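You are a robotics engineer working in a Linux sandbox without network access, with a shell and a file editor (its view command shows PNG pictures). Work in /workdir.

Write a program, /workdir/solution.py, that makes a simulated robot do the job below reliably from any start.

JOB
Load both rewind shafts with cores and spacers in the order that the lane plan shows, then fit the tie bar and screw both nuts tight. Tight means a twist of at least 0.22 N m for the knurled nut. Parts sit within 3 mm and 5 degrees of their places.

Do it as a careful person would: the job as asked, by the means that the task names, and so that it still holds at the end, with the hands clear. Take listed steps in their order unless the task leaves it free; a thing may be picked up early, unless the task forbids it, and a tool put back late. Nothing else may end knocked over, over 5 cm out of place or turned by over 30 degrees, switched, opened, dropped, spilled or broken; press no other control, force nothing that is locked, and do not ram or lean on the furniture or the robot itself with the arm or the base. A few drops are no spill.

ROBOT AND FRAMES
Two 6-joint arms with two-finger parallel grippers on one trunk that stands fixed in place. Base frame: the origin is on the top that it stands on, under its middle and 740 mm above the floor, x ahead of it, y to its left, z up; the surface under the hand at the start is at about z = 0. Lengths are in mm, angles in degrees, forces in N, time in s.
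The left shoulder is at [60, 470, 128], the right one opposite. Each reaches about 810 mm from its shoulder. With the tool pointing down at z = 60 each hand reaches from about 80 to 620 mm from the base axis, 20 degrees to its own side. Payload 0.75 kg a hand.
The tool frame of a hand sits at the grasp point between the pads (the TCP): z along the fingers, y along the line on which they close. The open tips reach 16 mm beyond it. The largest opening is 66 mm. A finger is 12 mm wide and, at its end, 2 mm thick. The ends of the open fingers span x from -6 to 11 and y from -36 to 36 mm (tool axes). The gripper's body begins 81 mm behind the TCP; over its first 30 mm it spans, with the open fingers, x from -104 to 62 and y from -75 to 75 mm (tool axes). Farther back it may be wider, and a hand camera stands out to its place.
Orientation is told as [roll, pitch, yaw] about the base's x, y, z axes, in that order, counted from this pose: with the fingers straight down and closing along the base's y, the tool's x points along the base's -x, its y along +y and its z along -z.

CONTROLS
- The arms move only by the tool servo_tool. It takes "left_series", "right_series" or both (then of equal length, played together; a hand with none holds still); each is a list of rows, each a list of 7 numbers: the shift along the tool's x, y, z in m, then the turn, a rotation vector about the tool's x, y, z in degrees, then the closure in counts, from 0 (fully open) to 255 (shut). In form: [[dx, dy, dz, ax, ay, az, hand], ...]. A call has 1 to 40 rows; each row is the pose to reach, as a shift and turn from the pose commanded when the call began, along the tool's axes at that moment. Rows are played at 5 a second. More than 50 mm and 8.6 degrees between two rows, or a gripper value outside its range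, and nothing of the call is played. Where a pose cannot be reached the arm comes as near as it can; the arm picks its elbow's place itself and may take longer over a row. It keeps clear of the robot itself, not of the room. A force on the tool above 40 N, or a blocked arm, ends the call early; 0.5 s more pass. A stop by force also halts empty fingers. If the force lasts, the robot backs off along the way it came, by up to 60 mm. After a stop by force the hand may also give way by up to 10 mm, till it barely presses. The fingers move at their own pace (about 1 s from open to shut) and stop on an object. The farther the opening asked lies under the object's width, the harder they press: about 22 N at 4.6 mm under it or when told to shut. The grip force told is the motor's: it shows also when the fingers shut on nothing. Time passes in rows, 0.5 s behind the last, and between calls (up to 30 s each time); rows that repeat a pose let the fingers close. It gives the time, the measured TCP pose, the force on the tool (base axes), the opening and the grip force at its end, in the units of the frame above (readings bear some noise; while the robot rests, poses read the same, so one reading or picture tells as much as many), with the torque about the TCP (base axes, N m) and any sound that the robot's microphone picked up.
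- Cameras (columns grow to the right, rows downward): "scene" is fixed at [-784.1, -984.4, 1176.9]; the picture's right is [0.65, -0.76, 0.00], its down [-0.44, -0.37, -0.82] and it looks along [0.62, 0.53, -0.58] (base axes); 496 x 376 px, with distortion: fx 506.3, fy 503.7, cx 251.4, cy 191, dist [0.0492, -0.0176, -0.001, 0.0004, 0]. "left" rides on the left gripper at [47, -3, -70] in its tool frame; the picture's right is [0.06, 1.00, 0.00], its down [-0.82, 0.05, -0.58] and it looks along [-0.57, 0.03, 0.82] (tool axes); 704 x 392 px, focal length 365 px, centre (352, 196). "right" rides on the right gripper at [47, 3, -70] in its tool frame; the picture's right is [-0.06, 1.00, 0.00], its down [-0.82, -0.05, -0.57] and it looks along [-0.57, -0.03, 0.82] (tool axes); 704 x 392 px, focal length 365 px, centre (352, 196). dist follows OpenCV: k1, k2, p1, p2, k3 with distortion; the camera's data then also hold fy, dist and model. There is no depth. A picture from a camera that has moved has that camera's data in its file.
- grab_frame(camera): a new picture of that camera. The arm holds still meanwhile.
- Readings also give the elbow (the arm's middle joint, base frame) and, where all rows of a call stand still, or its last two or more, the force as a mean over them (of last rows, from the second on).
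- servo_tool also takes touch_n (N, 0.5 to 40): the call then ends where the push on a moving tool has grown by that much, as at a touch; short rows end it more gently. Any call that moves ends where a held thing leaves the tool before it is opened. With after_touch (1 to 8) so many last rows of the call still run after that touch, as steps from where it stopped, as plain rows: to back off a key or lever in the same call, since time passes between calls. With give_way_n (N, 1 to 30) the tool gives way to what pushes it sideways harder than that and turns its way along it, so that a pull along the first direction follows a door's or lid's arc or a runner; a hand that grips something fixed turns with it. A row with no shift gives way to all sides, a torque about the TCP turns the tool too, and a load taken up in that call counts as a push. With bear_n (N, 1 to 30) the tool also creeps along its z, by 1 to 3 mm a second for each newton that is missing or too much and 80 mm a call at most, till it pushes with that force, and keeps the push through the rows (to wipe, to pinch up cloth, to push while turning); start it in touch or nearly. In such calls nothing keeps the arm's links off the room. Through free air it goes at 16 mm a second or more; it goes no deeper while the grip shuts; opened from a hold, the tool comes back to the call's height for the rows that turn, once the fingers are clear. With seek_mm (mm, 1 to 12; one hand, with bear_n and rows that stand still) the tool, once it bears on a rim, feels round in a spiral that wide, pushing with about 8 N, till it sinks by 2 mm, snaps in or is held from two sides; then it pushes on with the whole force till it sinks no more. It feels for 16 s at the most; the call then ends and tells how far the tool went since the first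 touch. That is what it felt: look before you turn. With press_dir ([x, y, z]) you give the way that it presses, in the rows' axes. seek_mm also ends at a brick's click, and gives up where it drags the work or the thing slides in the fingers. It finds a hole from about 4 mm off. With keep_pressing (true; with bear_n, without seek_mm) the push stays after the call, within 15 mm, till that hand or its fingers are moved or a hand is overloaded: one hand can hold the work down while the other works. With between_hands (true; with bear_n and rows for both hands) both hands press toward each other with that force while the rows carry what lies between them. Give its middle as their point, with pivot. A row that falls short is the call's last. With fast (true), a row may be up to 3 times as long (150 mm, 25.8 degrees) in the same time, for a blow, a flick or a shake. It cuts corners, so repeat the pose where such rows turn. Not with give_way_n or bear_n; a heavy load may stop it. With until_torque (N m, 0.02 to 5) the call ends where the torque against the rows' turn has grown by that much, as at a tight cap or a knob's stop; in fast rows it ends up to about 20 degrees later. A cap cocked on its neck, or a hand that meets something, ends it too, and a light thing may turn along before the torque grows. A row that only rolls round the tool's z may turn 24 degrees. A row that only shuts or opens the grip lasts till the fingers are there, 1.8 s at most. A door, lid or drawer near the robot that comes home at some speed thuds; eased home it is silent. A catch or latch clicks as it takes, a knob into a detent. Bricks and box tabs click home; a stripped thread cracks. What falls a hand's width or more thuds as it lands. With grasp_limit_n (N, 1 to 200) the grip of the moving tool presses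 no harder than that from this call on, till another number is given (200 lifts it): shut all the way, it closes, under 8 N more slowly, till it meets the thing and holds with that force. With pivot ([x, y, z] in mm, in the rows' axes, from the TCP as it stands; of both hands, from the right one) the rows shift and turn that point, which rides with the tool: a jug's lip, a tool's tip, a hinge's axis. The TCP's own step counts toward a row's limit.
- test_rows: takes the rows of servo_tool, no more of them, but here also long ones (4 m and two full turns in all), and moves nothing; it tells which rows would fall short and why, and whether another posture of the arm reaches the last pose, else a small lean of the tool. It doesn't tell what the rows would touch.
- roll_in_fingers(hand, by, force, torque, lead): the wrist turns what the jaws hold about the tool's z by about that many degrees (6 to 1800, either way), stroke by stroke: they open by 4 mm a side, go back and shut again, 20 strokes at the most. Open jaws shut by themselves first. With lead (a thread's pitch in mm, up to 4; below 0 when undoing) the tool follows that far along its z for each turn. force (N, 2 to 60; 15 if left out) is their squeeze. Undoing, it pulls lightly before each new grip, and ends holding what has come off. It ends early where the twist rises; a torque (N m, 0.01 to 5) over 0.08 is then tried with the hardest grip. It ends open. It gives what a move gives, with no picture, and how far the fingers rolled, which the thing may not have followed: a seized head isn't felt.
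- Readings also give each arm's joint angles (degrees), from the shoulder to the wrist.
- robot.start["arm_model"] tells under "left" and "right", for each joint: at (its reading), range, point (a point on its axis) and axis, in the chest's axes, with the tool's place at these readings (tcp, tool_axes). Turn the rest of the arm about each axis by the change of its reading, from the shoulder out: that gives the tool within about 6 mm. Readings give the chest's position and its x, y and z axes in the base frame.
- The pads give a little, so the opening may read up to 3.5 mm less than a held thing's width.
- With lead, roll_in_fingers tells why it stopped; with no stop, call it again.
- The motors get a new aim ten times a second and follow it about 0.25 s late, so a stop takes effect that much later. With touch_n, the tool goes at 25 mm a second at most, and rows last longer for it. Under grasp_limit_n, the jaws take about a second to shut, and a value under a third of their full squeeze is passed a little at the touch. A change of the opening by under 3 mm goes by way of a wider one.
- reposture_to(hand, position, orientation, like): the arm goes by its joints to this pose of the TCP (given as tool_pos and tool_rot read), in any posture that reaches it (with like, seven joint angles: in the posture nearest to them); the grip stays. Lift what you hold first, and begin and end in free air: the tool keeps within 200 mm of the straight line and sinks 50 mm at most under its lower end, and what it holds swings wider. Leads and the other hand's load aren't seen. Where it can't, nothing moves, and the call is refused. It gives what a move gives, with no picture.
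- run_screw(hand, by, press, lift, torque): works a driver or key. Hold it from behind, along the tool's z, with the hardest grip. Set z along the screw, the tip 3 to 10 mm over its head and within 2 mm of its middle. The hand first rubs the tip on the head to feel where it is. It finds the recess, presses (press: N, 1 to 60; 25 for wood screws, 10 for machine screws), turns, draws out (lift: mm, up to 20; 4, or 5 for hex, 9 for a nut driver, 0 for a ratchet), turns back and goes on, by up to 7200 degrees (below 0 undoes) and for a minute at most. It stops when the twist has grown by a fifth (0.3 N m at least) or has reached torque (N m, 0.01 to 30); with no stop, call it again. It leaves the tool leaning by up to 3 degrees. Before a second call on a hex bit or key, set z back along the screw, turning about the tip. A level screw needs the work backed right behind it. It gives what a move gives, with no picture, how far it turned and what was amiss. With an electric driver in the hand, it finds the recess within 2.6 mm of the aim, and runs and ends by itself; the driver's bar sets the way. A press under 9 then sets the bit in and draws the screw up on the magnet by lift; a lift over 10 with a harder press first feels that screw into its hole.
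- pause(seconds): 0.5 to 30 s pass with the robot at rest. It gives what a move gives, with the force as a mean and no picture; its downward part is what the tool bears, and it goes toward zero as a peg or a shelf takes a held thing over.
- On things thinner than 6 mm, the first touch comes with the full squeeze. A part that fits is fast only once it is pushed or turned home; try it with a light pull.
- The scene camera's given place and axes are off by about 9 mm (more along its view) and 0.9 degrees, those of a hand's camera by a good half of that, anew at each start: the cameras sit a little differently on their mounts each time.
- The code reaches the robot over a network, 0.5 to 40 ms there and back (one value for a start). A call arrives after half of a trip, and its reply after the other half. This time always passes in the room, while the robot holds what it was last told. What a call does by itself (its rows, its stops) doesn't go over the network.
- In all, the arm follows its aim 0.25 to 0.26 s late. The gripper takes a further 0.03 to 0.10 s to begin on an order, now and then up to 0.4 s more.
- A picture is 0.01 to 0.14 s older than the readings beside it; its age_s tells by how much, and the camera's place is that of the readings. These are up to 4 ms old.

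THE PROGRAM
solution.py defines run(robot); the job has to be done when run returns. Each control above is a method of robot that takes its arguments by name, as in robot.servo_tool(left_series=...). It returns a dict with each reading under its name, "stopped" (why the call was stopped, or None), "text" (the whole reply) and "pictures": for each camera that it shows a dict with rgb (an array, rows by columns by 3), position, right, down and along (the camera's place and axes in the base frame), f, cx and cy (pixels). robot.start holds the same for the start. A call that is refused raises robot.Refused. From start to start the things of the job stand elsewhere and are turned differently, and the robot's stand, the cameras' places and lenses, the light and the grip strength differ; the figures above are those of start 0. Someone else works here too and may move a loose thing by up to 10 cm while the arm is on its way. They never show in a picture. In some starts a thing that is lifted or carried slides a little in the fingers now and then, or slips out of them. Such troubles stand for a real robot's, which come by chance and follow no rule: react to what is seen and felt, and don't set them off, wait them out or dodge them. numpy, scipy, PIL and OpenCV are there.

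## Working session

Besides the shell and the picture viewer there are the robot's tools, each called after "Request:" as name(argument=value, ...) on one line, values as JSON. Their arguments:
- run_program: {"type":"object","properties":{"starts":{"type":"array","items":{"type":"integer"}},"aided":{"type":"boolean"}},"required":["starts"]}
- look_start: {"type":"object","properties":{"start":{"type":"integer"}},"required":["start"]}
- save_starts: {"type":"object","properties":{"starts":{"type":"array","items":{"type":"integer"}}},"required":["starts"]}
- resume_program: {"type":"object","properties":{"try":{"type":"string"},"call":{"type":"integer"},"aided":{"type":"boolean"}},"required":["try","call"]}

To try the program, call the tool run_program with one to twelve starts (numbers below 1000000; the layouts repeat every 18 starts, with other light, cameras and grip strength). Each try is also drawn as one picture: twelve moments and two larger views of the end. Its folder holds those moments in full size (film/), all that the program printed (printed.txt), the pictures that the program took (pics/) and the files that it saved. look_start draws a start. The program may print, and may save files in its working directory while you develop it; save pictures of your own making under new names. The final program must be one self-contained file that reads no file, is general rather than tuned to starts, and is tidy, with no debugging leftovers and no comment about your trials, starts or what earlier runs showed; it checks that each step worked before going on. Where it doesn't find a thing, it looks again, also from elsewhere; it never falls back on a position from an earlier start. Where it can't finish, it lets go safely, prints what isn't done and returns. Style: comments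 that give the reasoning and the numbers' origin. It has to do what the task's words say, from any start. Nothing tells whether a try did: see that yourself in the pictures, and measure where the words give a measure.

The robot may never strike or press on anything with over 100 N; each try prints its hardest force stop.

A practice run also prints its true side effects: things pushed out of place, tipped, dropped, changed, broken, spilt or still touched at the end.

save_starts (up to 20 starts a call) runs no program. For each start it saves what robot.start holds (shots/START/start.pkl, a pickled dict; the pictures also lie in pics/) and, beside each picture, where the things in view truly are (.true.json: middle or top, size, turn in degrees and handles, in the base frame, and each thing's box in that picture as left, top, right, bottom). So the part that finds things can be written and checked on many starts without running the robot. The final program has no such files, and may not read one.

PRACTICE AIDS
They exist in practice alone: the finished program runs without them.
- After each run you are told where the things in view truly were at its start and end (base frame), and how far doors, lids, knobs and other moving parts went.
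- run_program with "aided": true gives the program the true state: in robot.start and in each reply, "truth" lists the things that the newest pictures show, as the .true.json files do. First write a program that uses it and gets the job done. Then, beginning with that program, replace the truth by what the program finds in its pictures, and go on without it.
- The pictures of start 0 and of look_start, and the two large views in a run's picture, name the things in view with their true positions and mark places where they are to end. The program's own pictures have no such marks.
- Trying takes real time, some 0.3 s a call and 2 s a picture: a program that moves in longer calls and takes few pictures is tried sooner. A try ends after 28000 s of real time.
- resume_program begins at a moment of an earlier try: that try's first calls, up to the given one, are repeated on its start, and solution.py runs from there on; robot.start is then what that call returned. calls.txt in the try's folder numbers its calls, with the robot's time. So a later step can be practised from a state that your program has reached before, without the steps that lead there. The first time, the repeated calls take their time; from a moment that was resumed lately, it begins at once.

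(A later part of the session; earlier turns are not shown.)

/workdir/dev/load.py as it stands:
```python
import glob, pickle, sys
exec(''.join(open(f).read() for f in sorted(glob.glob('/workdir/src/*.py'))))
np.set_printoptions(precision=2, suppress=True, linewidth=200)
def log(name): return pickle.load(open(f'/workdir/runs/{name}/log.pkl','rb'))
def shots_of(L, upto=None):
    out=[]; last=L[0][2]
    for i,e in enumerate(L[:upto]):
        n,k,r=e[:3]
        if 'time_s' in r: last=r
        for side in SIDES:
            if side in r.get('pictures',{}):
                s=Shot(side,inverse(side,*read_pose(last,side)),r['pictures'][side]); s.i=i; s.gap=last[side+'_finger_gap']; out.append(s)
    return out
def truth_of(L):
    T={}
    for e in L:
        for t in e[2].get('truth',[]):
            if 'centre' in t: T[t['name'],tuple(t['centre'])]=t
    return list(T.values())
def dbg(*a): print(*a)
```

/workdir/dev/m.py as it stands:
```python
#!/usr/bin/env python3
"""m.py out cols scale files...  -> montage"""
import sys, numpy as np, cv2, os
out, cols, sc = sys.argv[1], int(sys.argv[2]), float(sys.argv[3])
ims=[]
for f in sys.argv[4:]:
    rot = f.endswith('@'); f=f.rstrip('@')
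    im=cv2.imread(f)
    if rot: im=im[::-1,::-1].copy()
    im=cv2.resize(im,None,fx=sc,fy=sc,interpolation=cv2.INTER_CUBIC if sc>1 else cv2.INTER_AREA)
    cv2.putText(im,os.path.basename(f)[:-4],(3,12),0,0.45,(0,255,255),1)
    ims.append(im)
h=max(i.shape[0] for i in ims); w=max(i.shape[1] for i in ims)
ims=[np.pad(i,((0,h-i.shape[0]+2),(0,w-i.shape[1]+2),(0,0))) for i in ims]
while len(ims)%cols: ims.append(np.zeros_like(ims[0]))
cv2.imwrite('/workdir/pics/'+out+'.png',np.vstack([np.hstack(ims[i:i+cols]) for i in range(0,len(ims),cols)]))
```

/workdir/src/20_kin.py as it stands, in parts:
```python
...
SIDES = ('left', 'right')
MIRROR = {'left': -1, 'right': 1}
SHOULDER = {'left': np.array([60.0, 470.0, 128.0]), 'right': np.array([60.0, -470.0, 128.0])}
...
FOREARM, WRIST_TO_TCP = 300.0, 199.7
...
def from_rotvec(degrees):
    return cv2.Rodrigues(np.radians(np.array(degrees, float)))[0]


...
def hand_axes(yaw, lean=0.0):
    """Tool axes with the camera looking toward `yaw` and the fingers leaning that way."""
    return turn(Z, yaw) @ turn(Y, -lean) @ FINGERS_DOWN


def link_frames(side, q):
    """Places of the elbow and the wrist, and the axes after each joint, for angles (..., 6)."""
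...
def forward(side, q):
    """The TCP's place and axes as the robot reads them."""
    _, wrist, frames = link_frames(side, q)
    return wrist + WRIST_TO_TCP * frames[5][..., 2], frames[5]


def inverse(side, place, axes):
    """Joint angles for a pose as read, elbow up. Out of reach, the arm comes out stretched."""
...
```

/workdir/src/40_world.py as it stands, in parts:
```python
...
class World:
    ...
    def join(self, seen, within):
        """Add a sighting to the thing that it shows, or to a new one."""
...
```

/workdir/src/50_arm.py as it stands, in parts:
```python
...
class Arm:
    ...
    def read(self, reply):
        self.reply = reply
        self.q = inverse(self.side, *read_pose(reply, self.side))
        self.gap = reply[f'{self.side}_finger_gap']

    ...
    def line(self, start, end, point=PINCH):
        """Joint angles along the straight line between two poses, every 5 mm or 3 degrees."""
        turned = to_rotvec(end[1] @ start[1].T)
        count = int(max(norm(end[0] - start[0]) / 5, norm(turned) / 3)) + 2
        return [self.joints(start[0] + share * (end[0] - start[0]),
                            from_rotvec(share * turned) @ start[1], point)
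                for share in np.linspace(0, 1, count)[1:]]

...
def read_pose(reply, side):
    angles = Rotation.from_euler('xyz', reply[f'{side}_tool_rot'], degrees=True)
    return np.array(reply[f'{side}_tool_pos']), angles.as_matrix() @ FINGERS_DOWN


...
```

Request:
run_program(starts=[1,8], aided=true)

```text
start 1: the program crashed; ended at 382 s after 219 calls; force stops 0; side effects: none; picture: runs/007_start1/film.png
truly, at the start (base frame, mm): narrow core middle [114.0, 124.0, 8.0], turned 27.0 degrees; narrow spacer middle [193.0, -184.0, 8.0], turned -154.0 degrees; medium spacer middle [403.0, -211.0, 11.0], turned -114.0 degrees; medium core middle [426.0, 314.0, 11.0], turned -30.0 degrees; narrow core middle [512.0, -85.0, 8.0], turned -84.0 degrees; narrow spacer middle [169.0, -289.0, 8.0], turned 157.0 degrees; wide spacer middle [534.0, 50.0, 15.0], turned -144.0 degrees; wide core middle [111.0, -48.0, 15.0], turned 80.0 degrees; medium core middle [482.0, -368.0, 11.0], turned 89.0 degrees; medium spacer middle [475.0, 159.0, 11.0], turned -35.0 degrees; tie bar middle [245.0, 23.0, 6.0], turned 94.0 degrees; knurled nut middle [251.0, -304.0, 9.0], turned 80.0 degrees; leaflet middle [643.0, 317.0, 133.0], turned -93.0 degrees
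truly, at the end (base frame, mm): narrow core middle [364.0, 38.0, 27.0], turned 63.0 degrees; narrow spacer middle [364.0, -78.0, 28.0], turned -167.0 degrees; medium spacer middle [403.0, -211.0, 11.0], turned -114.0 degrees; medium core middle [426.0, 314.0, 11.0], turned -30.0 degrees; narrow core middle [364.0, 38.0, 64.0], turned -73.0 degrees; narrow spacer middle [364.0, -78.0, 65.0], turned 163.0 degrees; wide spacer middle [534.0, 50.0, 15.0], turned -144.0 degrees; wide core middle [111.0, -48.0, 15.0], turned 80.0 degrees; medium core middle [364.0, -78.0, 46.0], turned 108.0 degrees; medium spacer middle [364.0, 38.0, 46.0], turned -31.0 degrees; tie bar middle [245.0, 23.0, 6.0], turned 94.0 degrees; knurled nut middle [268.0, 282.0, 9.0], turned -42.0 degrees; knurled nut middle [251.0, -304.0, 9.0], turned 80.0 degrees; leaflet middle [643.0, 317.0, 133.0], turned -93.0 degrees
Traceback (most recent call last):
  File "solution.py", line 1145, in run
    try: _run(Rec(robot))
         ~~~~^^^^^^^^^^^^
  File "solution.py", line 1120, in run
    job.load_ring(rings[level], shaft, SEAT_Z + sum(ring.height for ring in rings[:level]))
    ~~~~~~~~~~~~~^^^^^^^^^^^^^^^^^^^^^^^^^^^^^^^^^^^^^^^^^^^^^^^^^^^^^^^^^^^^^^^^^^^^^^^^^^
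  File "solution.py", line 1082, in load_ring
    grip, yaw = self.fetch(kind, goals, ALL_ROUND)
                ~~~~~~~~~~^^^^^^^^^^^^^^^^^^^^^^^^
  File "solution.py", line 1001, in fetch
    raise Trouble(f'the {kind.name} could not be gripped')
<run_path>.Trouble: the spacer 30 mm could not be gripped

start 8: the program crashed; ended at 424 s after 237 calls; force stops 0; side effects: none; picture: runs/007_start8/film.png
truly, at the start (base frame, mm): narrow core middle [214.0, 268.0, 8.0], turned 73.0 degrees; narrow spacer middle [371.0, -277.0, 8.0], turned -28.0 degrees; medium spacer middle [310.0, -84.0, 11.0], turned 162.0 degrees; medium core middle [84.0, 166.0, 11.0], turned -38.0 degrees; narrow core middle [470.0, 360.0, 8.0], turned 2.0 degrees; narrow spacer middle [221.0, -240.0, 8.0], turned 26.0 degrees; wide spacer middle [333.0, -172.0, 15.0], turned 27.0 degrees; wide core middle [478.0, 474.0, 15.0], turned -142.0 degrees; medium core middle [515.0, -66.0, 11.0], turned 167.0 degrees; medium spacer middle [394.0, 297.0, 11.0], turned 9.0 degrees; tie bar middle [201.0, 49.0, 6.0], turned -72.0 degrees; knurled nut middle [476.0, 83.0, 9.0], turned 141.0 degrees; knurled nut middle [465.0, -146.0, 9.0], turned 130.0 degrees; leaflet middle [663.0, 280.0, 133.0], turned -88.0 degrees; lane plan middle [663.0, -160.0, 133.0], turned -90.0 degrees
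truly, at the end (base frame, mm): medium spacer middle [310.0, -84.0, 11.0], turned 162.0 degrees; narrow spacer middle [364.0, 22.0, 28.0], turned 24.0 degrees; wide spacer middle [333.0, -172.0, 15.0], turned 27.0 degrees; wide core middle [478.0, 474.0, 15.0], turned -142.0 degrees; medium core middle [515.0, -66.0, 11.0], turned 167.0 degrees; tie bar middle [201.0, 49.0, 6.0], turned -72.0 degrees; knurled nut middle [476.0, 83.0, 9.0], turned 141.0 degrees; knurled nut middle [465.0, -146.0, 9.0], turned 130.0 degrees; lane plan middle [663.0, -160.0, 133.0], turned -90.0 degrees
Traceback (most recent call last):
  File "solution.py", line 1145, in run
    try: _run(Rec(robot))
         ~~~~^^^^^^^^^^^^
  File "solution.py", line 1120, in run
    job.load_ring(rings[level], shaft, SEAT_Z + sum(ring.height for ring in rings[:level]))
    ~~~~~~~~~~~~~^^^^^^^^^^^^^^^^^^^^^^^^^^^^^^^^^^^^^^^^^^^^^^^^^^^^^^^^^^^^^^^^^^^^^^^^^^
  File "solution.py", line 1082, in load_ring
    grip, yaw = self.fetch(kind, goals, ALL_ROUND)
                ~~~~~~~~~~^^^^^^^^^^^^^^^^^^^^^^^^
  File "solution.py", line 1001, in fetch
    raise Trouble(f'the {kind.name} could not be gripped')
<run_path>.Trouble: the spacer 30 mm could not be gripped
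```

```bash
cd /workdir; grep -v '\] [AB] ' runs/007_start1/out.txt | cut -c1-170 | sed -n 2,62p; echo; grep -v 'settle' runs/007_start1/out.txt | cut -c1-200 | sed -n 30,62p;  grep -v 'settle' runs/007_start8/out.txt | cut -c1-200 | sed -n 12,62p
```

```text
[53 87s] plan core 15 mm 4.56 [108.99 125.65] left [-75, 0, -45]
[57 97s]   settle 0 [-3.21 13.46 35.42] [ 0.1  -0.23 -0.18] [ 0.29 -0.14  0.26 -0.32  0.56  0.41] [0.16 0.72 0.25 0.2  0.18 0.17]
[58 99s]   settle 1 [ 0.36  0.71 -1.36] [ 0.37 -0.06  0.27] [ 0.29  0.05  0.23 -0.43  0.68  0.68] [0.16 0.7  0.23 0.2  0.18 0.17]
[59 100s]   settle 2 [ 0.83 -0.69 -1.32] [-0.04 -0.05 -0.04] [ 0.24  0.18  0.2  -0.45  0.56  0.63] [0.16 0.81 0.25 0.21 0.18 0.17]
[60 102s]   settle 3 [-1.43  0.9  -0.71] [-0.04 -0.05 -0.14] [ 0.34  0.14  0.3  -0.47  0.43  0.69] [0.09 0.78 0.15 0.21 0.29 0.13]
[61 103s]   settle 4 [-0.94  0.54 -0.63] [-0.23 -0.1  -0.14] [ 0.32  0.13  0.32 -0.28  0.46  0.55] [0.1  0.76 0.14 0.37 0.3  0.2 ]
[61 103s]   settle 0 [-0.94  0.54 18.37] [-0.23 -0.1  -0.14] [ 0.32  0.13  0.32 -0.28  0.46  0.55] [0.1  0.76 0.14 0.37 0.3  0.2 ]
[62 104s]   settle 1 [ 0.67 -1.73  0.31] [-0.49  0.11  0.17] [ 0.23  0.11  0.3  -0.17  0.26  0.47] [0.08 0.77 0.14 0.34 0.27 0.18]
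[63 106s]   settle 2 [-0.16 -0.01 -0.65] [-0.12  0.31  0.17] [ 0.24  0.13  0.35 -0.15  0.13  0.52] [0.08 0.76 0.13 0.34 0.33 0.19]
[64 108s] gripped 44.1 [ 1.67  0.15 12.29]
[66 112s] held core 15 mm [ 1.67  0.   12.29 -0.47] [ 1.3   0.13 12.98 -1.05] 746 0.6
[66 112s]   settle 0 [ 2.21 -0.42 54.58] [-1.64 -1.81 -0.27] [ 0.31  1.23 -0.92 -0.59  1.37  0.23] [0.08 0.66 0.1  0.32 0.31 0.2 ]
[67 114s]   settle 1 [-0.34 -1.08 -7.31] [-0.43  0.5   0.13] [ 0.16  1.23  0.27 -0.07  0.19  0.23] [0.08 0.66 0.05 0.24 0.14 0.2 ]
[68 115s]   settle 2 [-0.25  2.67 -5.84] [0.77 0.26 0.16] [ 0.14  1.25  0.82 -0.18  0.02  0.28] [0.09 0.66 0.25 0.17 0.22 0.2 ]
[69 116s]   settle 3 [-0.63  0.68  2.78] [ 0.13  0.08 -0.21] [ 0.14  1.23  0.64 -0.19  0.27  0.19] [0.09 0.64 0.2  0.18 0.13 0.15]
[70 117s]   settle 4 [-0.01 -0.48 -0.96] [-0.22  0.01 -0.14] [ 0.13  1.19  0.78 -0.15  0.1   0.14] [0.09 0.66 0.14 0.16 0.05 0.17]
[71 121s] lowered [ 0.51 -0.1  12.06] [1.1, -1.9, 3.4] 44.5
[74 125s] TOP 34.0 wanted 33.5
[74 125s] plan spacer 15 mm 3.52 [ 187.79 -182.98] right [75, 0, 60]
[78 136s]   settle 0 [ -4.3  -14.23  35.96] [-0.11 -0.17 -0.13] [ 0.13 -0.45  0.07 -0.14  1.22  0.35] [0.06 1.31 0.31 0.16 0.35 0.07]
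[79 138s]   settle 1 [ 0.27 -2.14 -1.86] [-0.02  0.16  0.27] [-0.08 -0.46  0.34  0.    0.92 -0.19] [0.11 1.31 0.49 0.16 0.34 0.06]
[80 139s]   settle 2 [-0.58 -1.73 -1.12] [-0.25  0.11  0.27] [-0.09 -0.45  0.43  0.    0.93 -0.34] [0.12 1.31 0.54 0.16 0.34 0.16]
[81 140s]   settle 3 [-0.74  1.85 -1.07] [ 0.31 -0.4  -0.25] [ 0.07 -0.43  0.4  -0.14  0.87 -0.03] [0.09 1.28 0.52 0.17 0.3  0.05]
[82 142s]   settle 4 [0.35 1.15 3.8 ] [ 0.65 -0.02  0.08] [ 0.01 -0.75  0.38 -0.05  0.91 -0.18] [0.05 0.96 0.51 0.11 0.28 0.05]
[83 143s]   settle 5 [ 0.32 -0.89 -1.5 ] [-0.03 -0.18 -0.04] [ 0.01 -0.73  0.52 -0.13  0.78 -0.11] [0.05 0.95 0.39 0.07 0.21 0.05]
[84 144s]   settle 6 [-0.42 -1.28 -0.64] [-0.13  0.18  0.18] [-0.02 -0.74  0.57 -0.08  0.79 -0.23] [0.06 0.94 0.43 0.05 0.21 0.05]
[84 144s]   settle 0 [-0.42 -1.28 18.36] [-0.13  0.18  0.18] [-0.02 -0.74  0.57 -0.08  0.79 -0.23] [0.06 0.94 0.43 0.05 0.21 0.05]
[85 146s]   settle 1 [-0.89 -0.57 -0.98] [-0.06  0.11  0.11] [ 0.01 -0.71  0.66 -0.03  0.72 -0.3 ] [0.06 0.92 0.39 0.06 0.19 0.06]
[86 147s]   settle 2 [-0.01 -0.35 -1.33] [ 0.06 -0.16 -0.3 ] [ 0.01 -0.71  0.68 -0.05  0.69 -0.17] [0.06 0.92 0.38 0.06 0.19 0.05]
[87 148s]   settle 3 [-0.38 -0.4  -0.27] [-0.2   0.02 -0.29] [ 0.04 -0.68  0.67 -0.08  0.75 -0.01] [0.07 0.95 0.38 0.07 0.17 0.1 ]
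[88 150s] gripped 49.9 [ 3.95  0.   14.01]
[90 154s] held spacer 15 mm [ 3.95  0.   14.01 -0.1 ] [ 3.81  0.   13.75 -0.91] 678 0.53
[90 154s]   settle 0 [ 1.03  0.55 53.74] [ 0.48 -0.03  0.09] [-0.07 -0.18  0.57  0.08  0.68 -0.18] [0.07 0.88 0.37 0.07 0.17 0.1 ]
[91 156s]   settle 1 [ -0.44   1.06 -12.32] [-0.75  0.46 -0.04] [ 0.05  0.84  1.06  0.02 -0.01 -0.01] [0.06 1.06 0.29 0.06 0.13 0.1 ]
[92 158s]   settle 2 [-0.3   0.45  5.15] [ 0.02 -0.22  0.08] [ 0.12  0.8   0.67 -0.07  0.38  0.02] [0.08 0.99 0.05 0.08 0.05 0.1 ]
[93 159s]   settle 3 [-0.01 -0.19 -0.62] [0.18 0.04 0.06] [ 0.09  0.76  0.8  -0.01  0.25 -0.04] [0.07 1.05 0.05 0.07 0.05 0.1 ]
[94 162s] lowered [0.2  0.1  9.57] [-2.5, -1.2, 5.3] 49.5
[97 167s] TOP 36.0 wanted 33.5
[97 167s] plan spacer 22 mm 4.76 [469.52 160.3 ] left [-45, 0, -45]
[101 178s]   settle 0 [-11.84   8.31  35.15] [-0.11  0.18 -0.11] [-0.03 -0.01  0.76  0.06  0.35 -0.14] [0.07 0.49 0.13 0.16 0.07 0.15]
[102 180s]   settle 1 [-1.03  1.13  0.01] [0.   0.04 0.2 ] [-0.06 -0.22  1.11  0.08  0.19 -0.05] [0.07 0.5  0.22 0.16 0.07 0.12]
[103 181s]   settle 2 [ 0.22 -0.87  0.64] [-0.35 -0.16 -0.21] [-0.04 -0.16  0.96  0.12  0.32 -0.14] [0.07 0.5  0.19 0.15 0.07 0.08]
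[103 181s]   settle 0 [ 0.22 -0.87 24.64] [-0.35 -0.16 -0.21] [-0.04 -0.16  0.96  0.12  0.32 -0.14] [0.07 0.5  0.19 0.15 0.07 0.08]
[104 182s]   settle 1 [ 1.73 -0.71  1.56] [-0.17 -0.35 -0.3 ] [-0.05 -0.18  0.83  0.07  0.26 -0.29] [0.07 0.5  0.23 0.14 0.07 0.11]
[105 183s]   settle 2 [ 0.49 -0.17 -0.41] [-0.03 -0.23 -0.01] [-0.04 -0.19  0.87  0.03  0.13 -0.27] [0.07 0.5  0.22 0.15 0.13 0.1 ]
[106 185s] gripped 50.3 [ 3.74 -0.15 11.19]
[108 189s] held spacer 22 mm [ 3.74 -0.   11.19  0.18] [ 3.5   0.1  11.75 -0.27] 747 0.54
[108 189s]   settle 0 [ 1.01 -1.4  53.62] [-1.72 -1.32  0.22] [-0.02  0.61 -0.01 -0.    0.47 -0.04] [0.07 0.47 0.2  0.15 0.13 0.1 ]
[109 191s]   settle 1 [ -1.34   0.24 -11.73] [ 1.05  0.7  -0.26] [ 0.1   1.52  0.56 -0.04  0.19 -0.17] [0.07 0.72 0.15 0.15 0.13 0.1 ]
[110 192s]   settle 2 [-0.67  1.06  2.36] [0.18 0.15 0.07] [ 0.09  1.5   0.38 -0.03  0.52 -0.14] [0.07 0.69 0.08 0.15 0.05 0.09]
[111 193s]   settle 3 [ 0.68  0.01 -0.78] [-0.1  -0.13  0.14] [ 0.07  1.46  0.49 -0.05  0.38 -0.1 ] [0.07 0.72 0.05 0.15 0.05 0.09]
[112 194s]   settle 4 [ 0.68 -0.09 -0.68] [-0.11 -0.13  0.14] [ 0.07  1.47  0.47 -0.1   0.36 -0.06] [0.07 0.71 0.06 0.16 0.06 0.11]
[113 196s]   settle 5 [-0.05 -0.31 -0.9 ] [-0.24  0.01  0.13] [ 0.07  1.44  0.54 -0.09  0.27 -0.02] [0.07 0.74 0.05 0.16 0.08 0.12]
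[114 199s] lowered [ 0.4  -0.25 13.16] [-1.0, 1.7, 5.2] 50.3
[117 203s] TOP 58.0 wanted 55.5
[117 203s] plan core 22 mm 4.02 [ 476.84 -367.21] right [45, 0, 60]
[121 213s]   settle 0 [-7.68 -6.41 39.81] [ 0.27 -0.62  0.01] [-0.58  0.13 -0.3   0.53  1.02 -0.78] [0.06 0.79 0.08 0.08 0.06 0.07]
[122 215s]   settle 1 [-0.91 -0.13 -0.65] [ 0.27 -0.27 -0.08] [-0.64 -0.07  0.18  0.69  0.54 -0.86] [0.06 0.83 0.09 0.09 0.05 0.08]
[122 215s]   settle 0 [-0.91 -0.13 23.35] [ 0.27 -0.27 -0.08] [-0.64 -0.07  0.18  0.69  0.54 -0.86] [0.06 0.83 0.09 0.09 0.05 0.08]
[123 216s]   settle 1 [ 0.41 -0.28  0.85] [-0.26 -0.06  0.26] [-0.59 -0.09  0.09  0.5   0.65 -0.87] [0.06 0.83 0.09 0.08 0.05 0.08]
[124 218s] gripped 43.7 [ 3.22  0.38 11.37]

[132 233s] lowered [-0.26  0.46  4.87] [-1.2, 1.0, 4.8] 43.7
[135 237s] TOP 57.0 wanted 55.5
[135 237s] plan core 15 mm 6.93 [506.62 -83.75] right [45, 16, 60]
[142 250s] gripped 44.5 [ 2.87  0.29 12.84]
[144 253s] held core 15 mm [ 2.87  0.   12.84 16.25] [ 1.77 -0.1  14.86 14.91] 584 0.36
[153 268s] lowered [0.31 1.06 5.66] [2.5, 1.5, 2.7] 45.2
[156 272s] TOP 74.0 wanted 70.5
[156 272s] plan spacer 15 mm 1.72 [ 163.93 -287.75] right [45, 0, 60]
[164 286s] gripped 50.3 [ 3.07 -0.13 12.57]
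[166 290s] held spacer 15 mm [ 3.07 -0.   12.57  0.14] [ 3.14 -0.1  13.53 -0.86] 677 0.53
[175 304s] lowered [-0.04  0.22  8.55] [-2.6, -2.3, 5.5] 49.5
[178 308s] TOP 80.0 wanted 70.5
[178 308s] plan spacer 30 mm 5.76 [529.29  51.55] left [-45, 16, -45]
[182 319s] NOT THERE [('core 22 mm', array([ 476.44, -367.6 ])), ('spacer 22 mm', array([ 398.09, -210.25]))]
[184 322s] plan spacer 30 mm 7.67 [529.34  51.14] left [-45, 16, -45]
[187 327s] NOT THERE [('spacer 30 mm', array([529.34,  51.14])), ('tie bar', array([600.44, 133.23]))]
[189 331s] plan spacer 30 mm 7.69 [529.76  51.26] left [-45, 16, -45]
[192 336s] NOT THERE [('tie bar', array([600.44, 133.23])), ('spacer 30 mm', array([529.76,  51.26]))]
[194 339s] plan spacer 30 mm 7.63 [529.28  51.64] left [-45, 16, -45]
[197 344s] NOT THERE [('spacer 30 mm', array([529.76,  51.26])), ('spacer 30 mm', array([529.28,  51.64]))]
[199 348s] plan spacer 30 mm 7.68 [529.73  51.38] left [-45, 16, -45]
[202 353s] NOT THERE [('spacer 30 mm', array([529.27,  51.67])), ('spacer 30 mm', array([529.73,  51.38]))]
[204 356s] plan spacer 30 mm 7.65 [529.74  51.78] left [-45, 16, -45]
[207 361s] NOT THERE [('spacer 30 mm', array([529.7,  51.4])), ('spacer 30 mm', array([529.74,  51.78]))]
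[209 365s] plan spacer 30 mm 7.6 [529.06  51.82] left [-45, 16, -45]
[212 370s] NOT THERE [('spacer 30 mm', array([529.79,  51.76])), ('spacer 30 mm', array([529.06,  51.82]))]
[214 373s] plan spacer 30 mm 7.66 [529.71  51.6 ] left [-45, 16, -45]
[217 378s] NOT THERE [('spacer 30 mm', array([529.05,  51.83])), ('spacer 30 mm', array([529.71,  51.6 ]))]
[219 382s] Traceback (most recent call last):
  File "solution.py", line 1145, in run
    try: _run(Rec(robot))
         ~~~~^^^^^^^^^^^^
  File "solution.py", line 1120, in run
[53 86s] plan core 15 mm 3.82 [217.6  263.92] left [-60, 0, -45]
[60 100s] gripped 43.9 [ 2.73  0.24 12.71]
[62 104s] held core 15 mm [ 2.73  0.   12.71 -0.35] [ 1.96  0.04 13.85 -0.89] 704 0.62
[69 115s] lowered [0.64 0.1  0.87] [1.8, -1.2, 2.6] 44.6
[72 119s] TOP 34.5 wanted 33.5
[72 119s] plan spacer 15 mm 8.31 [ 371.1 -282.5] right [30, 16, 60]
[83 140s] gripped 0.0 [ 1.41  0.44 13.23]
[83 140s] LOST 0.0
[86 146s] plan spacer 15 mm 8.36 [ 221.4  -244.62] right [60, 16, 60]
[92 157s] gripped 50.9 [ 2.04 -0.05 12.58]
[94 161s] held spacer 15 mm [ 2.04 -0.   12.58 16.37] [ 0.88 -0.04 13.67 14.83] 738 0.7
[103 175s] lowered [ 0.65  0.14 -0.43] [0.9, 2.9, 3.3] 50.9
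[106 180s] TOP 35.0 wanted 33.5
[106 180s] plan spacer 22 mm 3.86 [398.5  291.61] left [-30, 0, -45]
[114 196s] gripped 50.4 [ 3.56  0.51 11.68]
[116 200s] held spacer 22 mm [ 3.56  0.   11.68  0.11] [ 3.36  0.05 11.91 -0.69] 611 0.54
[119 206s] lowered [0.18 0.49 1.49] [1.2, -2.3, 2.4] 50.4
[122 210s] TOP 58.0 wanted 55.5
[122 210s] plan core 22 mm 6.63 [ 87.33 162.72] left [-105, 8, -60]
[129 223s] gripped 44.6 [ 3.36  0.02 11.65]
[131 228s] held core 22 mm [ 3.36  0.   11.65  8.13] [ 2.83  0.09 13.11  7.24] 748 0.51
[140 241s] lowered [ 0.36 -0.77  4.54] [0.3, -1.0, 3.4] 45.6
[143 245s] TOP 56.5 wanted 55.5
[143 245s] plan core 15 mm 2.46 [474.44 354.03] left [-45, 0, -45]
[151 260s] gripped 43.7 [ 4.22 -0.47 13.96]
[153 263s] held core 15 mm [ 4.22 -0.   13.96  0.1 ] [ 3.56 -0.01 14.55 -0.41] 688 0.6
[157 271s] lowered [0.48 0.2  1.79] [0.0, -0.4, 2.7] 44.6
[160 275s] TOP 73.5 wanted 70.5
[160 275s] plan spacer 15 mm 7.06 [ 360.23 -353.05] right [15, 16, 60]
[167 289s] gripped 49.4 [ 2.67  0.14 12.65]
[169 294s] held spacer 15 mm [ 2.67  0.   12.65 16.08] [ 1.73 -0.08 13.71 15.03] 710 0.69
[173 302s] lowered [ 0.48  0.44 -0.1 ] [0.6, 2.1, 3.9] 49.4
[176 306s] TOP 77.0 wanted 70.5
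[176 306s] plan spacer 30 mm 11.12 [ 333.67 -176.89] left [-75, 40, -45]
[181 320s] NOT THERE [('spacer 15 mm', array([ 360.45, -352.86])), ('collar B', array([368.79,  20.41]))]
[186 328s] plan spacer 30 mm 12.97 [ 333.72 -176.64] left [-75, 40, -45]
[189 335s] NOT THERE [('collar B', array([368.8 ,  20.42])), ('spacer 30 mm', array([ 333.72, -176.64]))]
[194 343s] plan spacer 30 mm 12.95 [ 333.16 -176.61] left [-75, 40, -45]
[197 349s] NOT THERE [('spacer 30 mm', array([ 333.77, -176.69])), ('spacer 30 mm', array([ 333.16, -176.61]))]
[202 358s] plan spacer 30 mm 12.92 [ 333.39 -176.19] left [-75, 40, -45]
[205 364s] NOT THERE [('spacer 30 mm', array([ 333.19, -176.72])), ('spacer 30 mm', array([ 333.39, -176.19]))]
[210 373s] plan spacer 30 mm 12.94 [ 333.41 -176.41] left [-75, 40, -45]
[213 379s] NOT THERE [('spacer 30 mm', array([ 333.4 , -176.25])), ('spacer 30 mm', array([ 333.41, -176.41]))]
[218 388s] plan spacer 30 mm 12.96 [ 333.46 -176.75] left [-75, 40, -45]
[221 394s] NOT THERE [('spacer 30 mm', array([ 333.44, -176.4 ])), ('spacer 30 mm', array([ 333.46, -176.75]))]
[226 403s] plan spacer 30 mm 13.02 [ 333.57 -177.55] left [-75, 40, -45]
[229 409s] NOT THERE [('spacer 30 mm', array([ 333.46, -176.7 ])), ('spacer 30 mm', array([ 333.57, -177.55]))]
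[234 417s] plan spacer 30 mm 13.02 [ 333.68 -177.5 ] left [-75, 40, -45]
[237 424s] NOT THERE [('spacer 30 mm', array([ 333.56, -177.51])), ('spacer 30 mm', array([ 333.68, -177.5 ]))]
[237 424s] Traceback (most recent call last):
  File "solution.py", line 1145, in run
```

View /workdir/runs/007_start1/film.png

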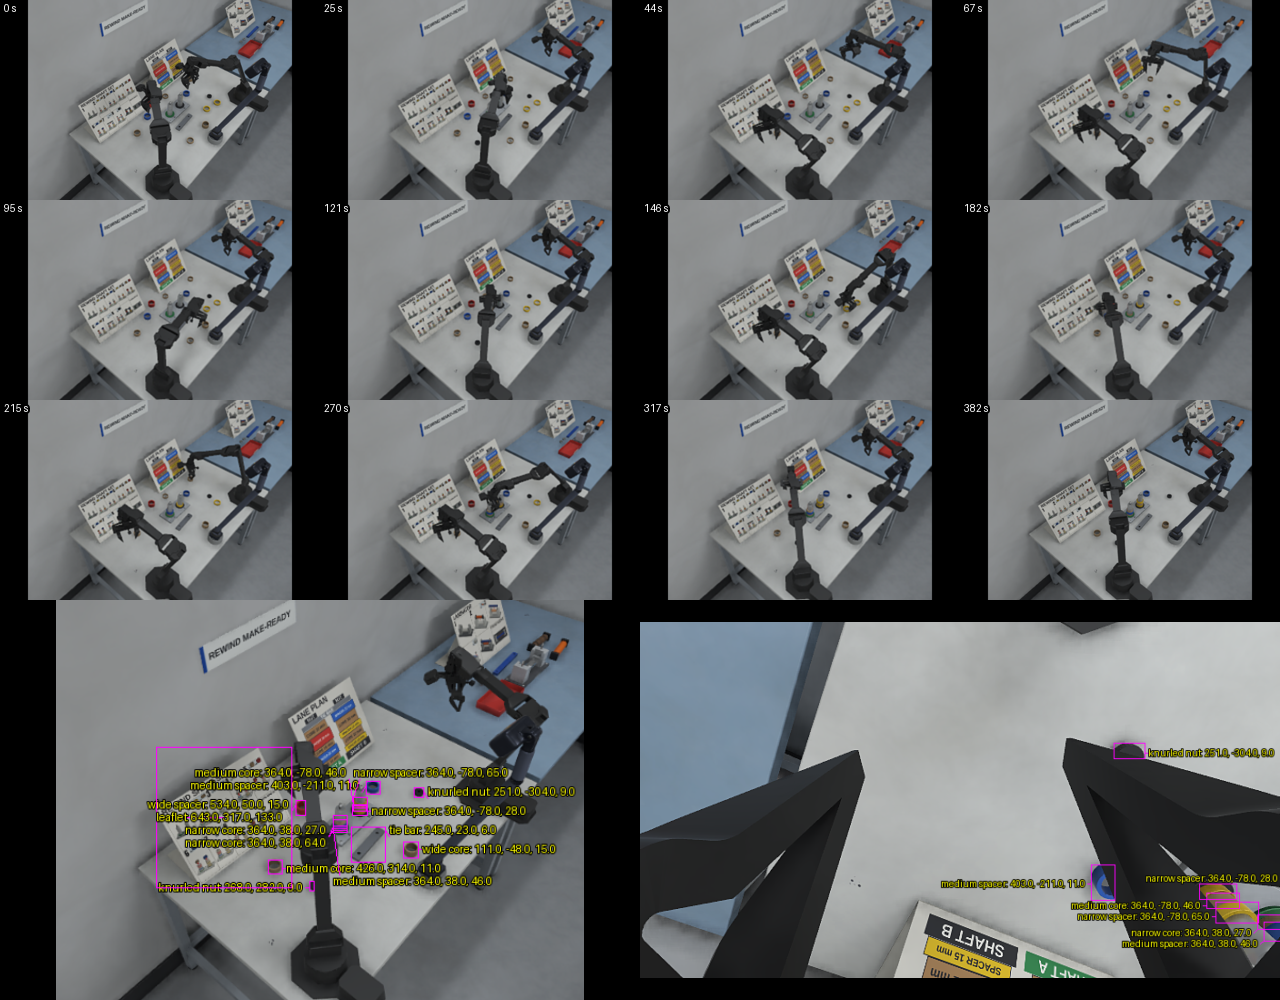

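```bash
cd /workdir && cat > dev/fr.py <<'E'
exec(open('/workdir/dev/load.py').read())
def commands(L,side):
    st=L[0][2]; q=inverse(side,*read_pose(st,side)); p,R=link_frames(side,q)[1]-WRIST_TO_TCP*Z,hand_axes(0); out=[]
    for i,(n,k,r) in enumerate(L):
        if n=='servo_tool' and side+'_series' in k:
            C=np.array([inverse(side,p+R@np.array(w[:3])*1000,R@from_rotvec(w[3:6])) for w in [[0]*6]+k[side+'_series']])
            p,R=forward(side,C[-1]); q2=inverse(side,*read_pose(r,side)); out.append((i,C,q,q2,r)); q=q2
    return out
if __name__=='__main__':
    L=log(sys.argv[1]); side=sys.argv[2]
    for i,C,q0,q,r in commands(L,side):
        if int(sys.argv[3])<=i<=int(sys.argv[4]):
            print(i,len(C)-1,' | '.join(f'{q[j]:6.1f} dq{q[j]-q0[j]:6.2f} dc{C[-1,j]-C[0,j]:6.2f} l{C[-1,j]-C[-3,j]:5.2f} e{q[j]-C[-1,j]:5.2f}' for j in (1,2,4)), r[side+'_force'])
E
python3 dev/fr.py 007_start1 left 55 117; python3 dev/m.py a 2 1 runs/007_start1/pics/$(ls runs/007_start1/pics | grep png | tail -2 | head -1)@  runs/007_start8/pics/$(ls runs/007_start8/pics | grep png | tail -2 | head -1)@ $(ls runs/007_start1/pics/*.png | sed -n '29,31p;44,46p' | sed 's/$/@/')
```

```text
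55 17   -3.6 dq 17.22 dc 16.87 l 0.24 e-0.49 |   98.0 dq  0.58 dc  0.58 l 0.00 e-0.24 |   84.8 dq-28.38 dc-28.58 l-0.41 e 0.62 [0.6, -1.4, 2.7]
56 8    3.2 dq  6.75 dc  7.13 l 0.52 e-0.87 |  116.3 dq 18.35 dc 18.09 l 0.56 e 0.02 |   59.5 dq-25.26 dc-25.39 l-1.09 e 0.75 [-0.3, -1.3, 2.7]
58 5    9.4 dq  6.19 dc  5.92 l 0.53 e-0.59 |  116.2 dq -0.13 dc -0.57 l-0.04 e 0.46 |   53.8 dq -5.77 dc -5.91 l-0.49 e 0.89 [-0.9, 5.4, 1.1]
59 3    9.4 dq -0.01 dc -1.61 l-0.47 e 1.00 |  116.2 dq  0.00 dc  0.37 l 0.11 e 0.09 |   53.4 dq -0.38 dc -0.11 l-0.03 e 0.62 [1.5, -6.4, -1.9]
60 3    9.0 dq -0.37 dc -0.24 l-0.07 e 0.87 |  116.6 dq  0.40 dc  0.19 l 0.06 e 0.29 |   53.4 dq -0.03 dc  0.48 l 0.14 e 0.11 [1.5, -7.1, -1.8]
61 3    8.9 dq -0.06 dc -0.05 l-0.02 e 0.86 |  116.6 dq  0.07 dc  0.14 l 0.04 e 0.22 |   53.2 dq -0.20 dc -0.91 l-0.27 e 0.81 [0.4, -4.2, -3.0]
62 5   11.3 dq  2.40 dc  3.92 l 0.33 e-0.67 |  117.5 dq  0.81 dc  0.88 l 0.10 e 0.15 |   49.7 dq -3.42 dc -2.97 l-0.40 e 0.36 [-0.2, -0.5, 2.8]
63 3   11.4 dq  0.07 dc -0.01 l-0.00 e-0.59 |  117.6 dq  0.14 dc -0.01 l-0.00 e 0.30 |   49.9 dq  0.18 dc  0.85 l 0.25 e-0.31 [0.3, -0.5, 1.3]
64 6   11.5 dq  0.09 dc  0.00 l 0.00 e-0.50 |  117.6 dq  0.01 dc  0.00 l 0.00 e 0.31 |   50.3 dq  0.41 dc  0.00 l 0.00 e 0.10 [-0.4, 2.1, 3.5]
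65 17   39.0 dq 27.51 dc 26.40 l 1.15 e 0.60 |   34.9 dq-82.69 dc-81.51 l-1.72 e-0.86 |  103.8 dq 53.51 dc 52.50 l 0.49 e 1.11 [-9.7, 10.9, -7.0]
67 7   38.0 dq -0.96 dc -0.92 l 0.13 e 0.56 |   48.7 dq 13.75 dc 12.49 l 0.44 e 0.39 |   93.4 dq-10.45 dc -9.56 l-0.37 e 0.21 [5.0, -7.9, 3.4]
68 3   38.1 dq  0.05 dc  0.00 l 0.07 e 0.61 |   48.3 dq -0.36 dc -1.34 l-0.53 e 1.37 |   94.5 dq  1.15 dc  1.63 l 0.54 e-0.27 [-3.1, 3.7, -3.5]
69 4   38.0 dq -0.09 dc -0.86 l-0.10 e 1.38 |   46.8 dq -1.51 dc -0.76 l-0.14 e 0.61 |   95.5 dq  0.97 dc  0.25 l 0.04 e 0.46 [-1.6, 2.1, -3.3]
70 3   37.9 dq -0.07 dc  0.59 l 0.17 e 0.72 |   47.6 dq  0.84 dc  0.64 l 0.19 e 0.81 |   94.4 dq -1.09 dc -0.60 l-0.18 e-0.03 [0.5, -0.1, -1.4]
71 14   37.3 dq -0.61 dc  1.09 l 0.07 e-0.97 |   61.0 dq 13.42 dc 13.23 l 0.23 e 1.00 |   80.4 dq-14.06 dc-14.15 l-0.30 e 0.05 [1.1, -1.9, 3.4]
72 6   37.5 dq  0.21 dc  0.00 l 0.00 e-0.76 |   61.0 dq -0.09 dc  0.00 l 0.00 e 0.92 |   80.4 dq  0.08 dc  0.00 l 0.00 e 0.14 [-0.9, 1.0, 1.2]
73 10   15.7 dq-21.81 dc-24.36 l-1.54 e 1.78 |   70.9 dq  9.90 dc 11.55 l 2.52 e-0.72 |   92.1 dq 11.64 dc 10.63 l-0.82 e 1.14 [7.4, -9.0, 2.8]
75 15  -21.2 dq-36.96 dc-35.77 l-0.87 e 0.60 |   97.1 dq 26.19 dc 25.97 l 0.64 e-0.50 |  111.6 dq 19.52 dc 20.40 l 0.49 e 0.26 [5.4, -0.6, 2.9]
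99 16   33.7 dq 54.99 dc 55.54 l 0.88 e 0.04 |   44.7 dq-52.32 dc-52.87 l-0.85 e 0.05 |  101.8 dq -9.78 dc-10.24 l-0.17 e 0.73 [-6.7, 5.8, -1.6]
100 8   32.7 dq -1.06 dc -0.51 l 0.22 e-0.52 |   70.0 dq 25.22 dc 24.60 l 0.68 e 0.66 |   76.6 dq-25.21 dc-24.89 l-0.96 e 0.41 [3.3, -3.7, 3.3]
102 5   37.4 dq  4.67 dc  4.95 l 0.45 e-0.80 |   68.6 dq -1.31 dc -2.07 l-0.20 e 1.42 |   73.2 dq -3.41 dc -3.21 l-0.25 e 0.21 [-7.9, 5.5, -0.3]
103 3   37.5 dq  0.14 dc -0.08 l-0.02 e-0.59 |   68.3 dq -0.37 dc  0.10 l 0.03 e 0.95 |   73.1 dq -0.13 dc -0.45 l-0.13 e 0.54 [-8.5, 5.6, 0.3]
104 4   39.2 dq  1.73 dc  1.84 l 0.27 e-0.69 |   69.7 dq  1.48 dc  1.90 l 0.22 e 0.52 |   69.8 dq -3.26 dc -3.01 l-0.45 e 0.29 [1.5, -1.3, 3.1]
105 3   39.2 dq  0.02 dc  0.02 l 0.01 e-0.70 |   70.1 dq  0.37 dc  0.17 l 0.05 e 0.72 |   69.6 dq -0.20 dc  0.20 l 0.06 e-0.11 [3.0, -1.9, 1.9]
106 6   39.2 dq -0.02 dc  0.00 l 0.00 e-0.72 |   70.2 dq  0.11 dc  0.00 l 0.00 e 0.83 |   69.5 dq -0.09 dc  0.00 l 0.00 e-0.20 [-3.5, 2.7, 2.9]
107 13   39.2 dq  0.01 dc -0.87 l 0.05 e 0.16 |   34.2 dq-36.02 dc-35.35 l-0.10 e 0.16 |  103.8 dq 34.23 dc 33.42 l-0.06 e 0.61 [-2.8, 5.4, -0.9]
109 7   38.7 dq -0.51 dc -1.72 l 0.16 e 1.37 |   47.8 dq 13.64 dc 13.34 l 0.28 e 0.46 |   94.0 dq -9.70 dc -9.38 l-0.23 e 0.29 [7.7, -9.7, 2.9]
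110 4   37.8 dq -0.96 dc -1.78 l-0.21 e 2.18 |   46.8 dq -1.01 dc -0.92 l-0.17 e 0.36 |   95.0 dq  0.95 dc  0.55 l 0.08 e 0.69 [0.0, 0.4, -4.3]
111 3   37.7 dq -0.03 dc  1.05 l 0.31 e 1.10 |   47.5 dq  0.65 dc  0.40 l 0.12 e 0.61 |   94.0 dq -1.02 dc -0.52 l-0.15 e 0.19 [1.8, -2.5, -0.8]
112 3   37.8 dq  0.03 dc -0.04 l-0.01 e 1.17 |   47.4 dq -0.07 dc  0.17 l 0.05 e 0.37 |   94.0 dq  0.04 dc -0.03 l-0.01 e 0.26 [7.0, -9.1, 3.1]
113 3   37.6 dq -0.12 dc  0.02 l 0.00 e 1.03 |   47.7 dq  0.25 dc -0.04 l-0.01 e 0.67 |   93.9 dq -0.16 dc  0.09 l 0.03 e 0.01 [4.3, -5.9, 1.7]
114 14   37.4 dq -0.27 dc  1.28 l 0.08 e-0.52 |   60.7 dq 13.05 dc 13.60 l 0.24 e 0.12 |   80.2 dq-13.69 dc-14.72 l-0.32 e 1.04 [-1.0, 1.7, 5.2]
115 6   37.4 dq  0.07 dc  0.00 l 0.00 e-0.44 |   61.0 dq  0.25 dc  0.00 l 0.00 e 0.36 |   79.5 dq -0.63 dc  0.00 l 0.00 e 0.41 [1.1, -0.6, 2.8]
116 10   15.5 dq-21.93 dc-24.31 l-1.53 e 1.94 |   71.1 dq 10.10 dc 11.17 l 2.50 e-0.72 |   91.4 dq 11.83 dc 11.59 l-0.75 e 0.66 [7.0, -8.3, 3.9]
```

View /workdir/pics/a.png

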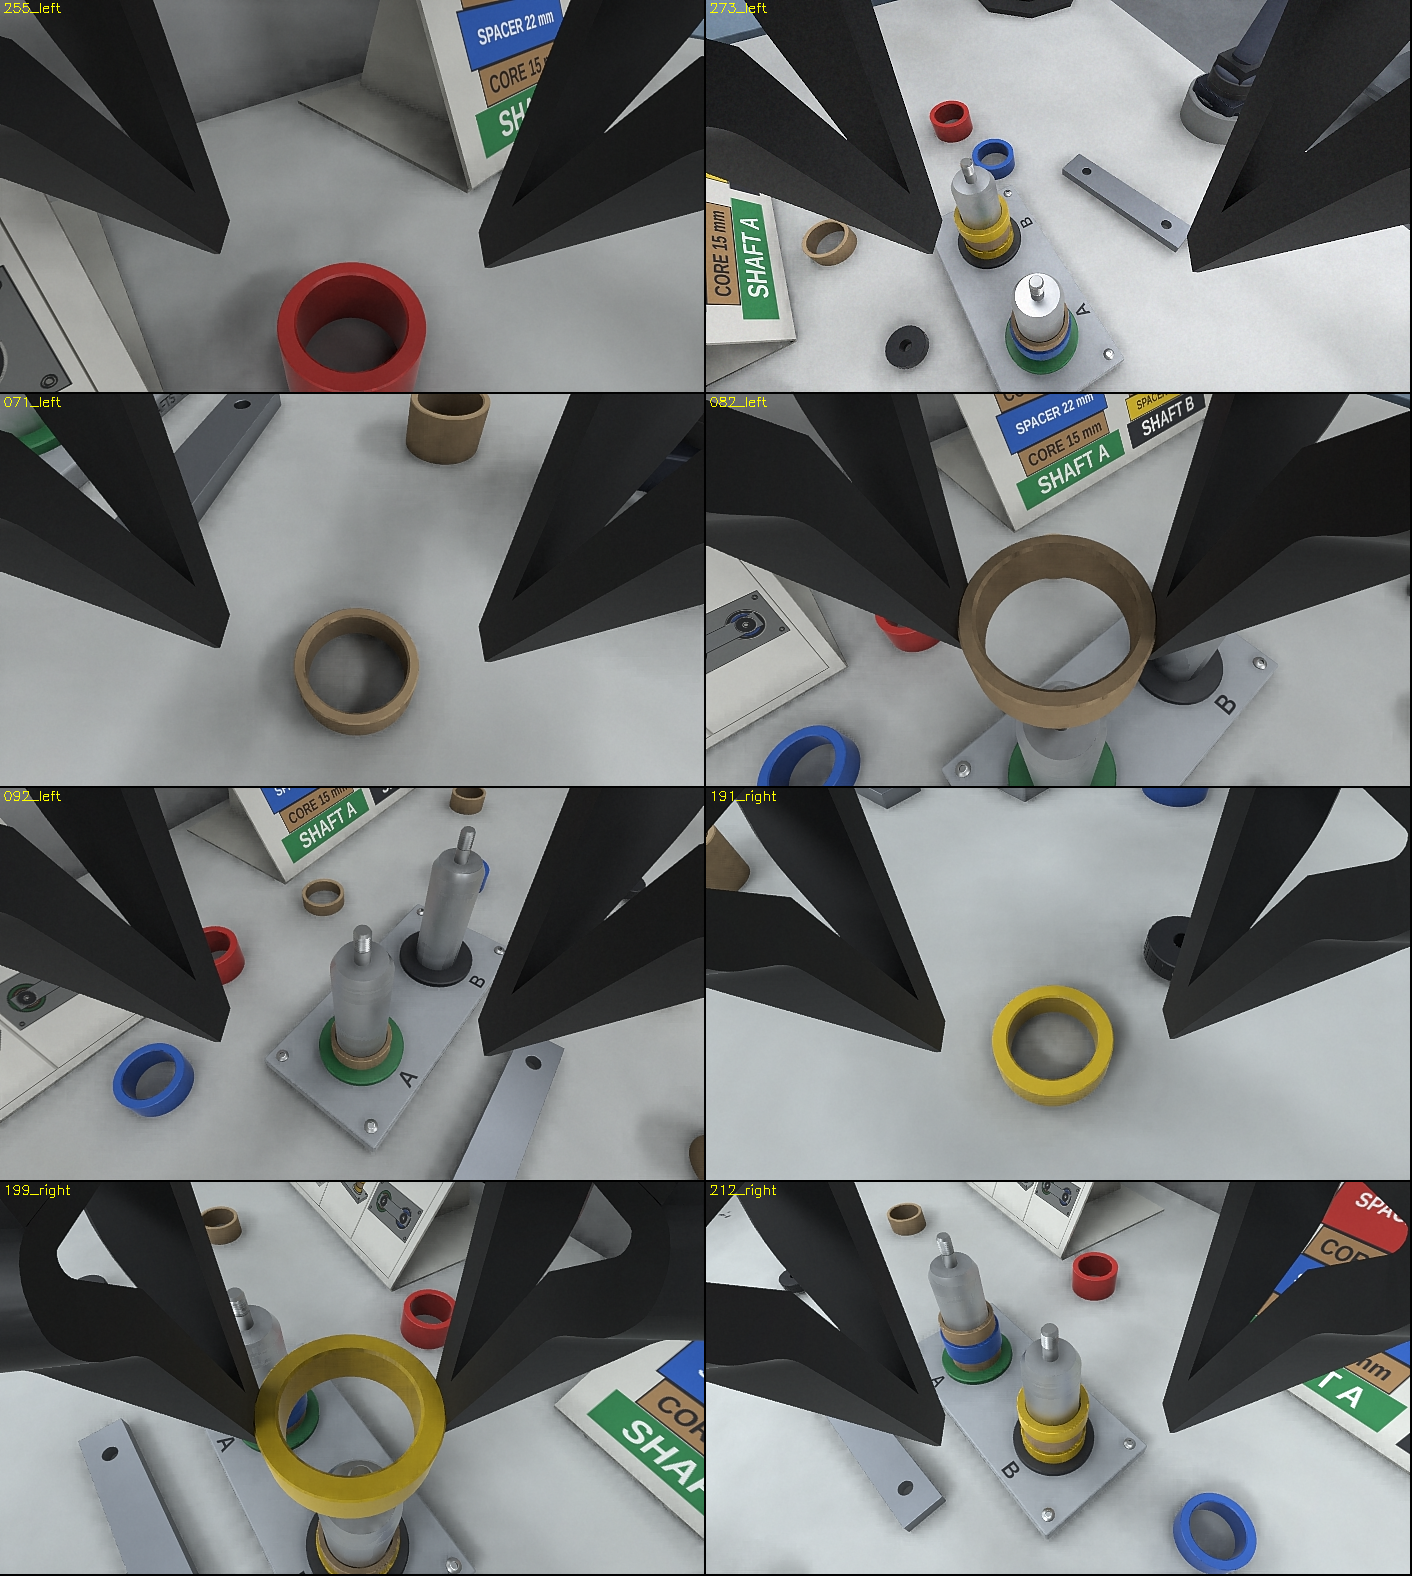

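```bash
cd /workdir && cat > dev/fr2.py <<'E'
__name__='x'; exec(open('/workdir/dev/fr.py').read())
def torques(side,q,r):
    el,wr,fr=link_frames(side,q); p,R=forward(side,q); m=MIRROR[side]
    F=np.array(r[side+'_force']); M=np.array(r[side+'_moment'])
    ax=[m*Z,fr[1][:,1],fr[2][:,1],m*fr[3][:,2],fr[4][:,1],m*fr[5][:,2]]; pt=[SHOULDER[side],SHOULDER[side],el,wr,wr,wr]
    return np.array([a@(np.cross((p-o)/1000,F)+M) for a,o in zip(ax,pt)])
rows=[]
for name in sys.argv[1:]:
  L=log(name)
  for side in SIDES:
    D=commands(L,side); T=np.array([torques(side,q,r) for i,C,q0,q,r in D]); E=np.array([q-C[-1] for i,C,q0,q,r in D]); Q=np.array([d[3] for d in D])
    last=np.array([C[-1]-C[-3] for i,C,q0,q,r in D]); dq=np.array([q-q0 for i,C,q0,q,r in D])
    tiles=[]
    for j in range(6):
        im=np.full((260,280,3),255,np.uint8); sx=abs(T[:,j]).max(); sy=2.5 if j in(1,2) else 1.5
        cv2.line(im,(140,0),(140,260),(200,200,200)); cv2.line(im,(0,130),(280,130),(200,200,200))
        for t,e,l,d in zip(T[:,j],E[:,j],last[:,j],dq[:,j]):
            c=(150,150,150) if abs(d)<0.5 else (0,0,255) if l>0 else (255,0,0)
            cv2.circle(im,(int(140+t/sx*130),int(130-e/sy*125)),3 if abs(d)>20 else 2,c,1 if abs(d)>20 else -1)
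        cv2.putText(im,f'j{j} T{sx:.2f} e{sy}',(2,12),0,.45,(0,0,0)); tiles.append(im)
    rows.append(np.hstack(tiles))
cv2.imwrite('pics/a.png',np.vstack(rows))
E
python3 dev/fr2.py 007_start1 007_start8
```

```text
(no output)
```

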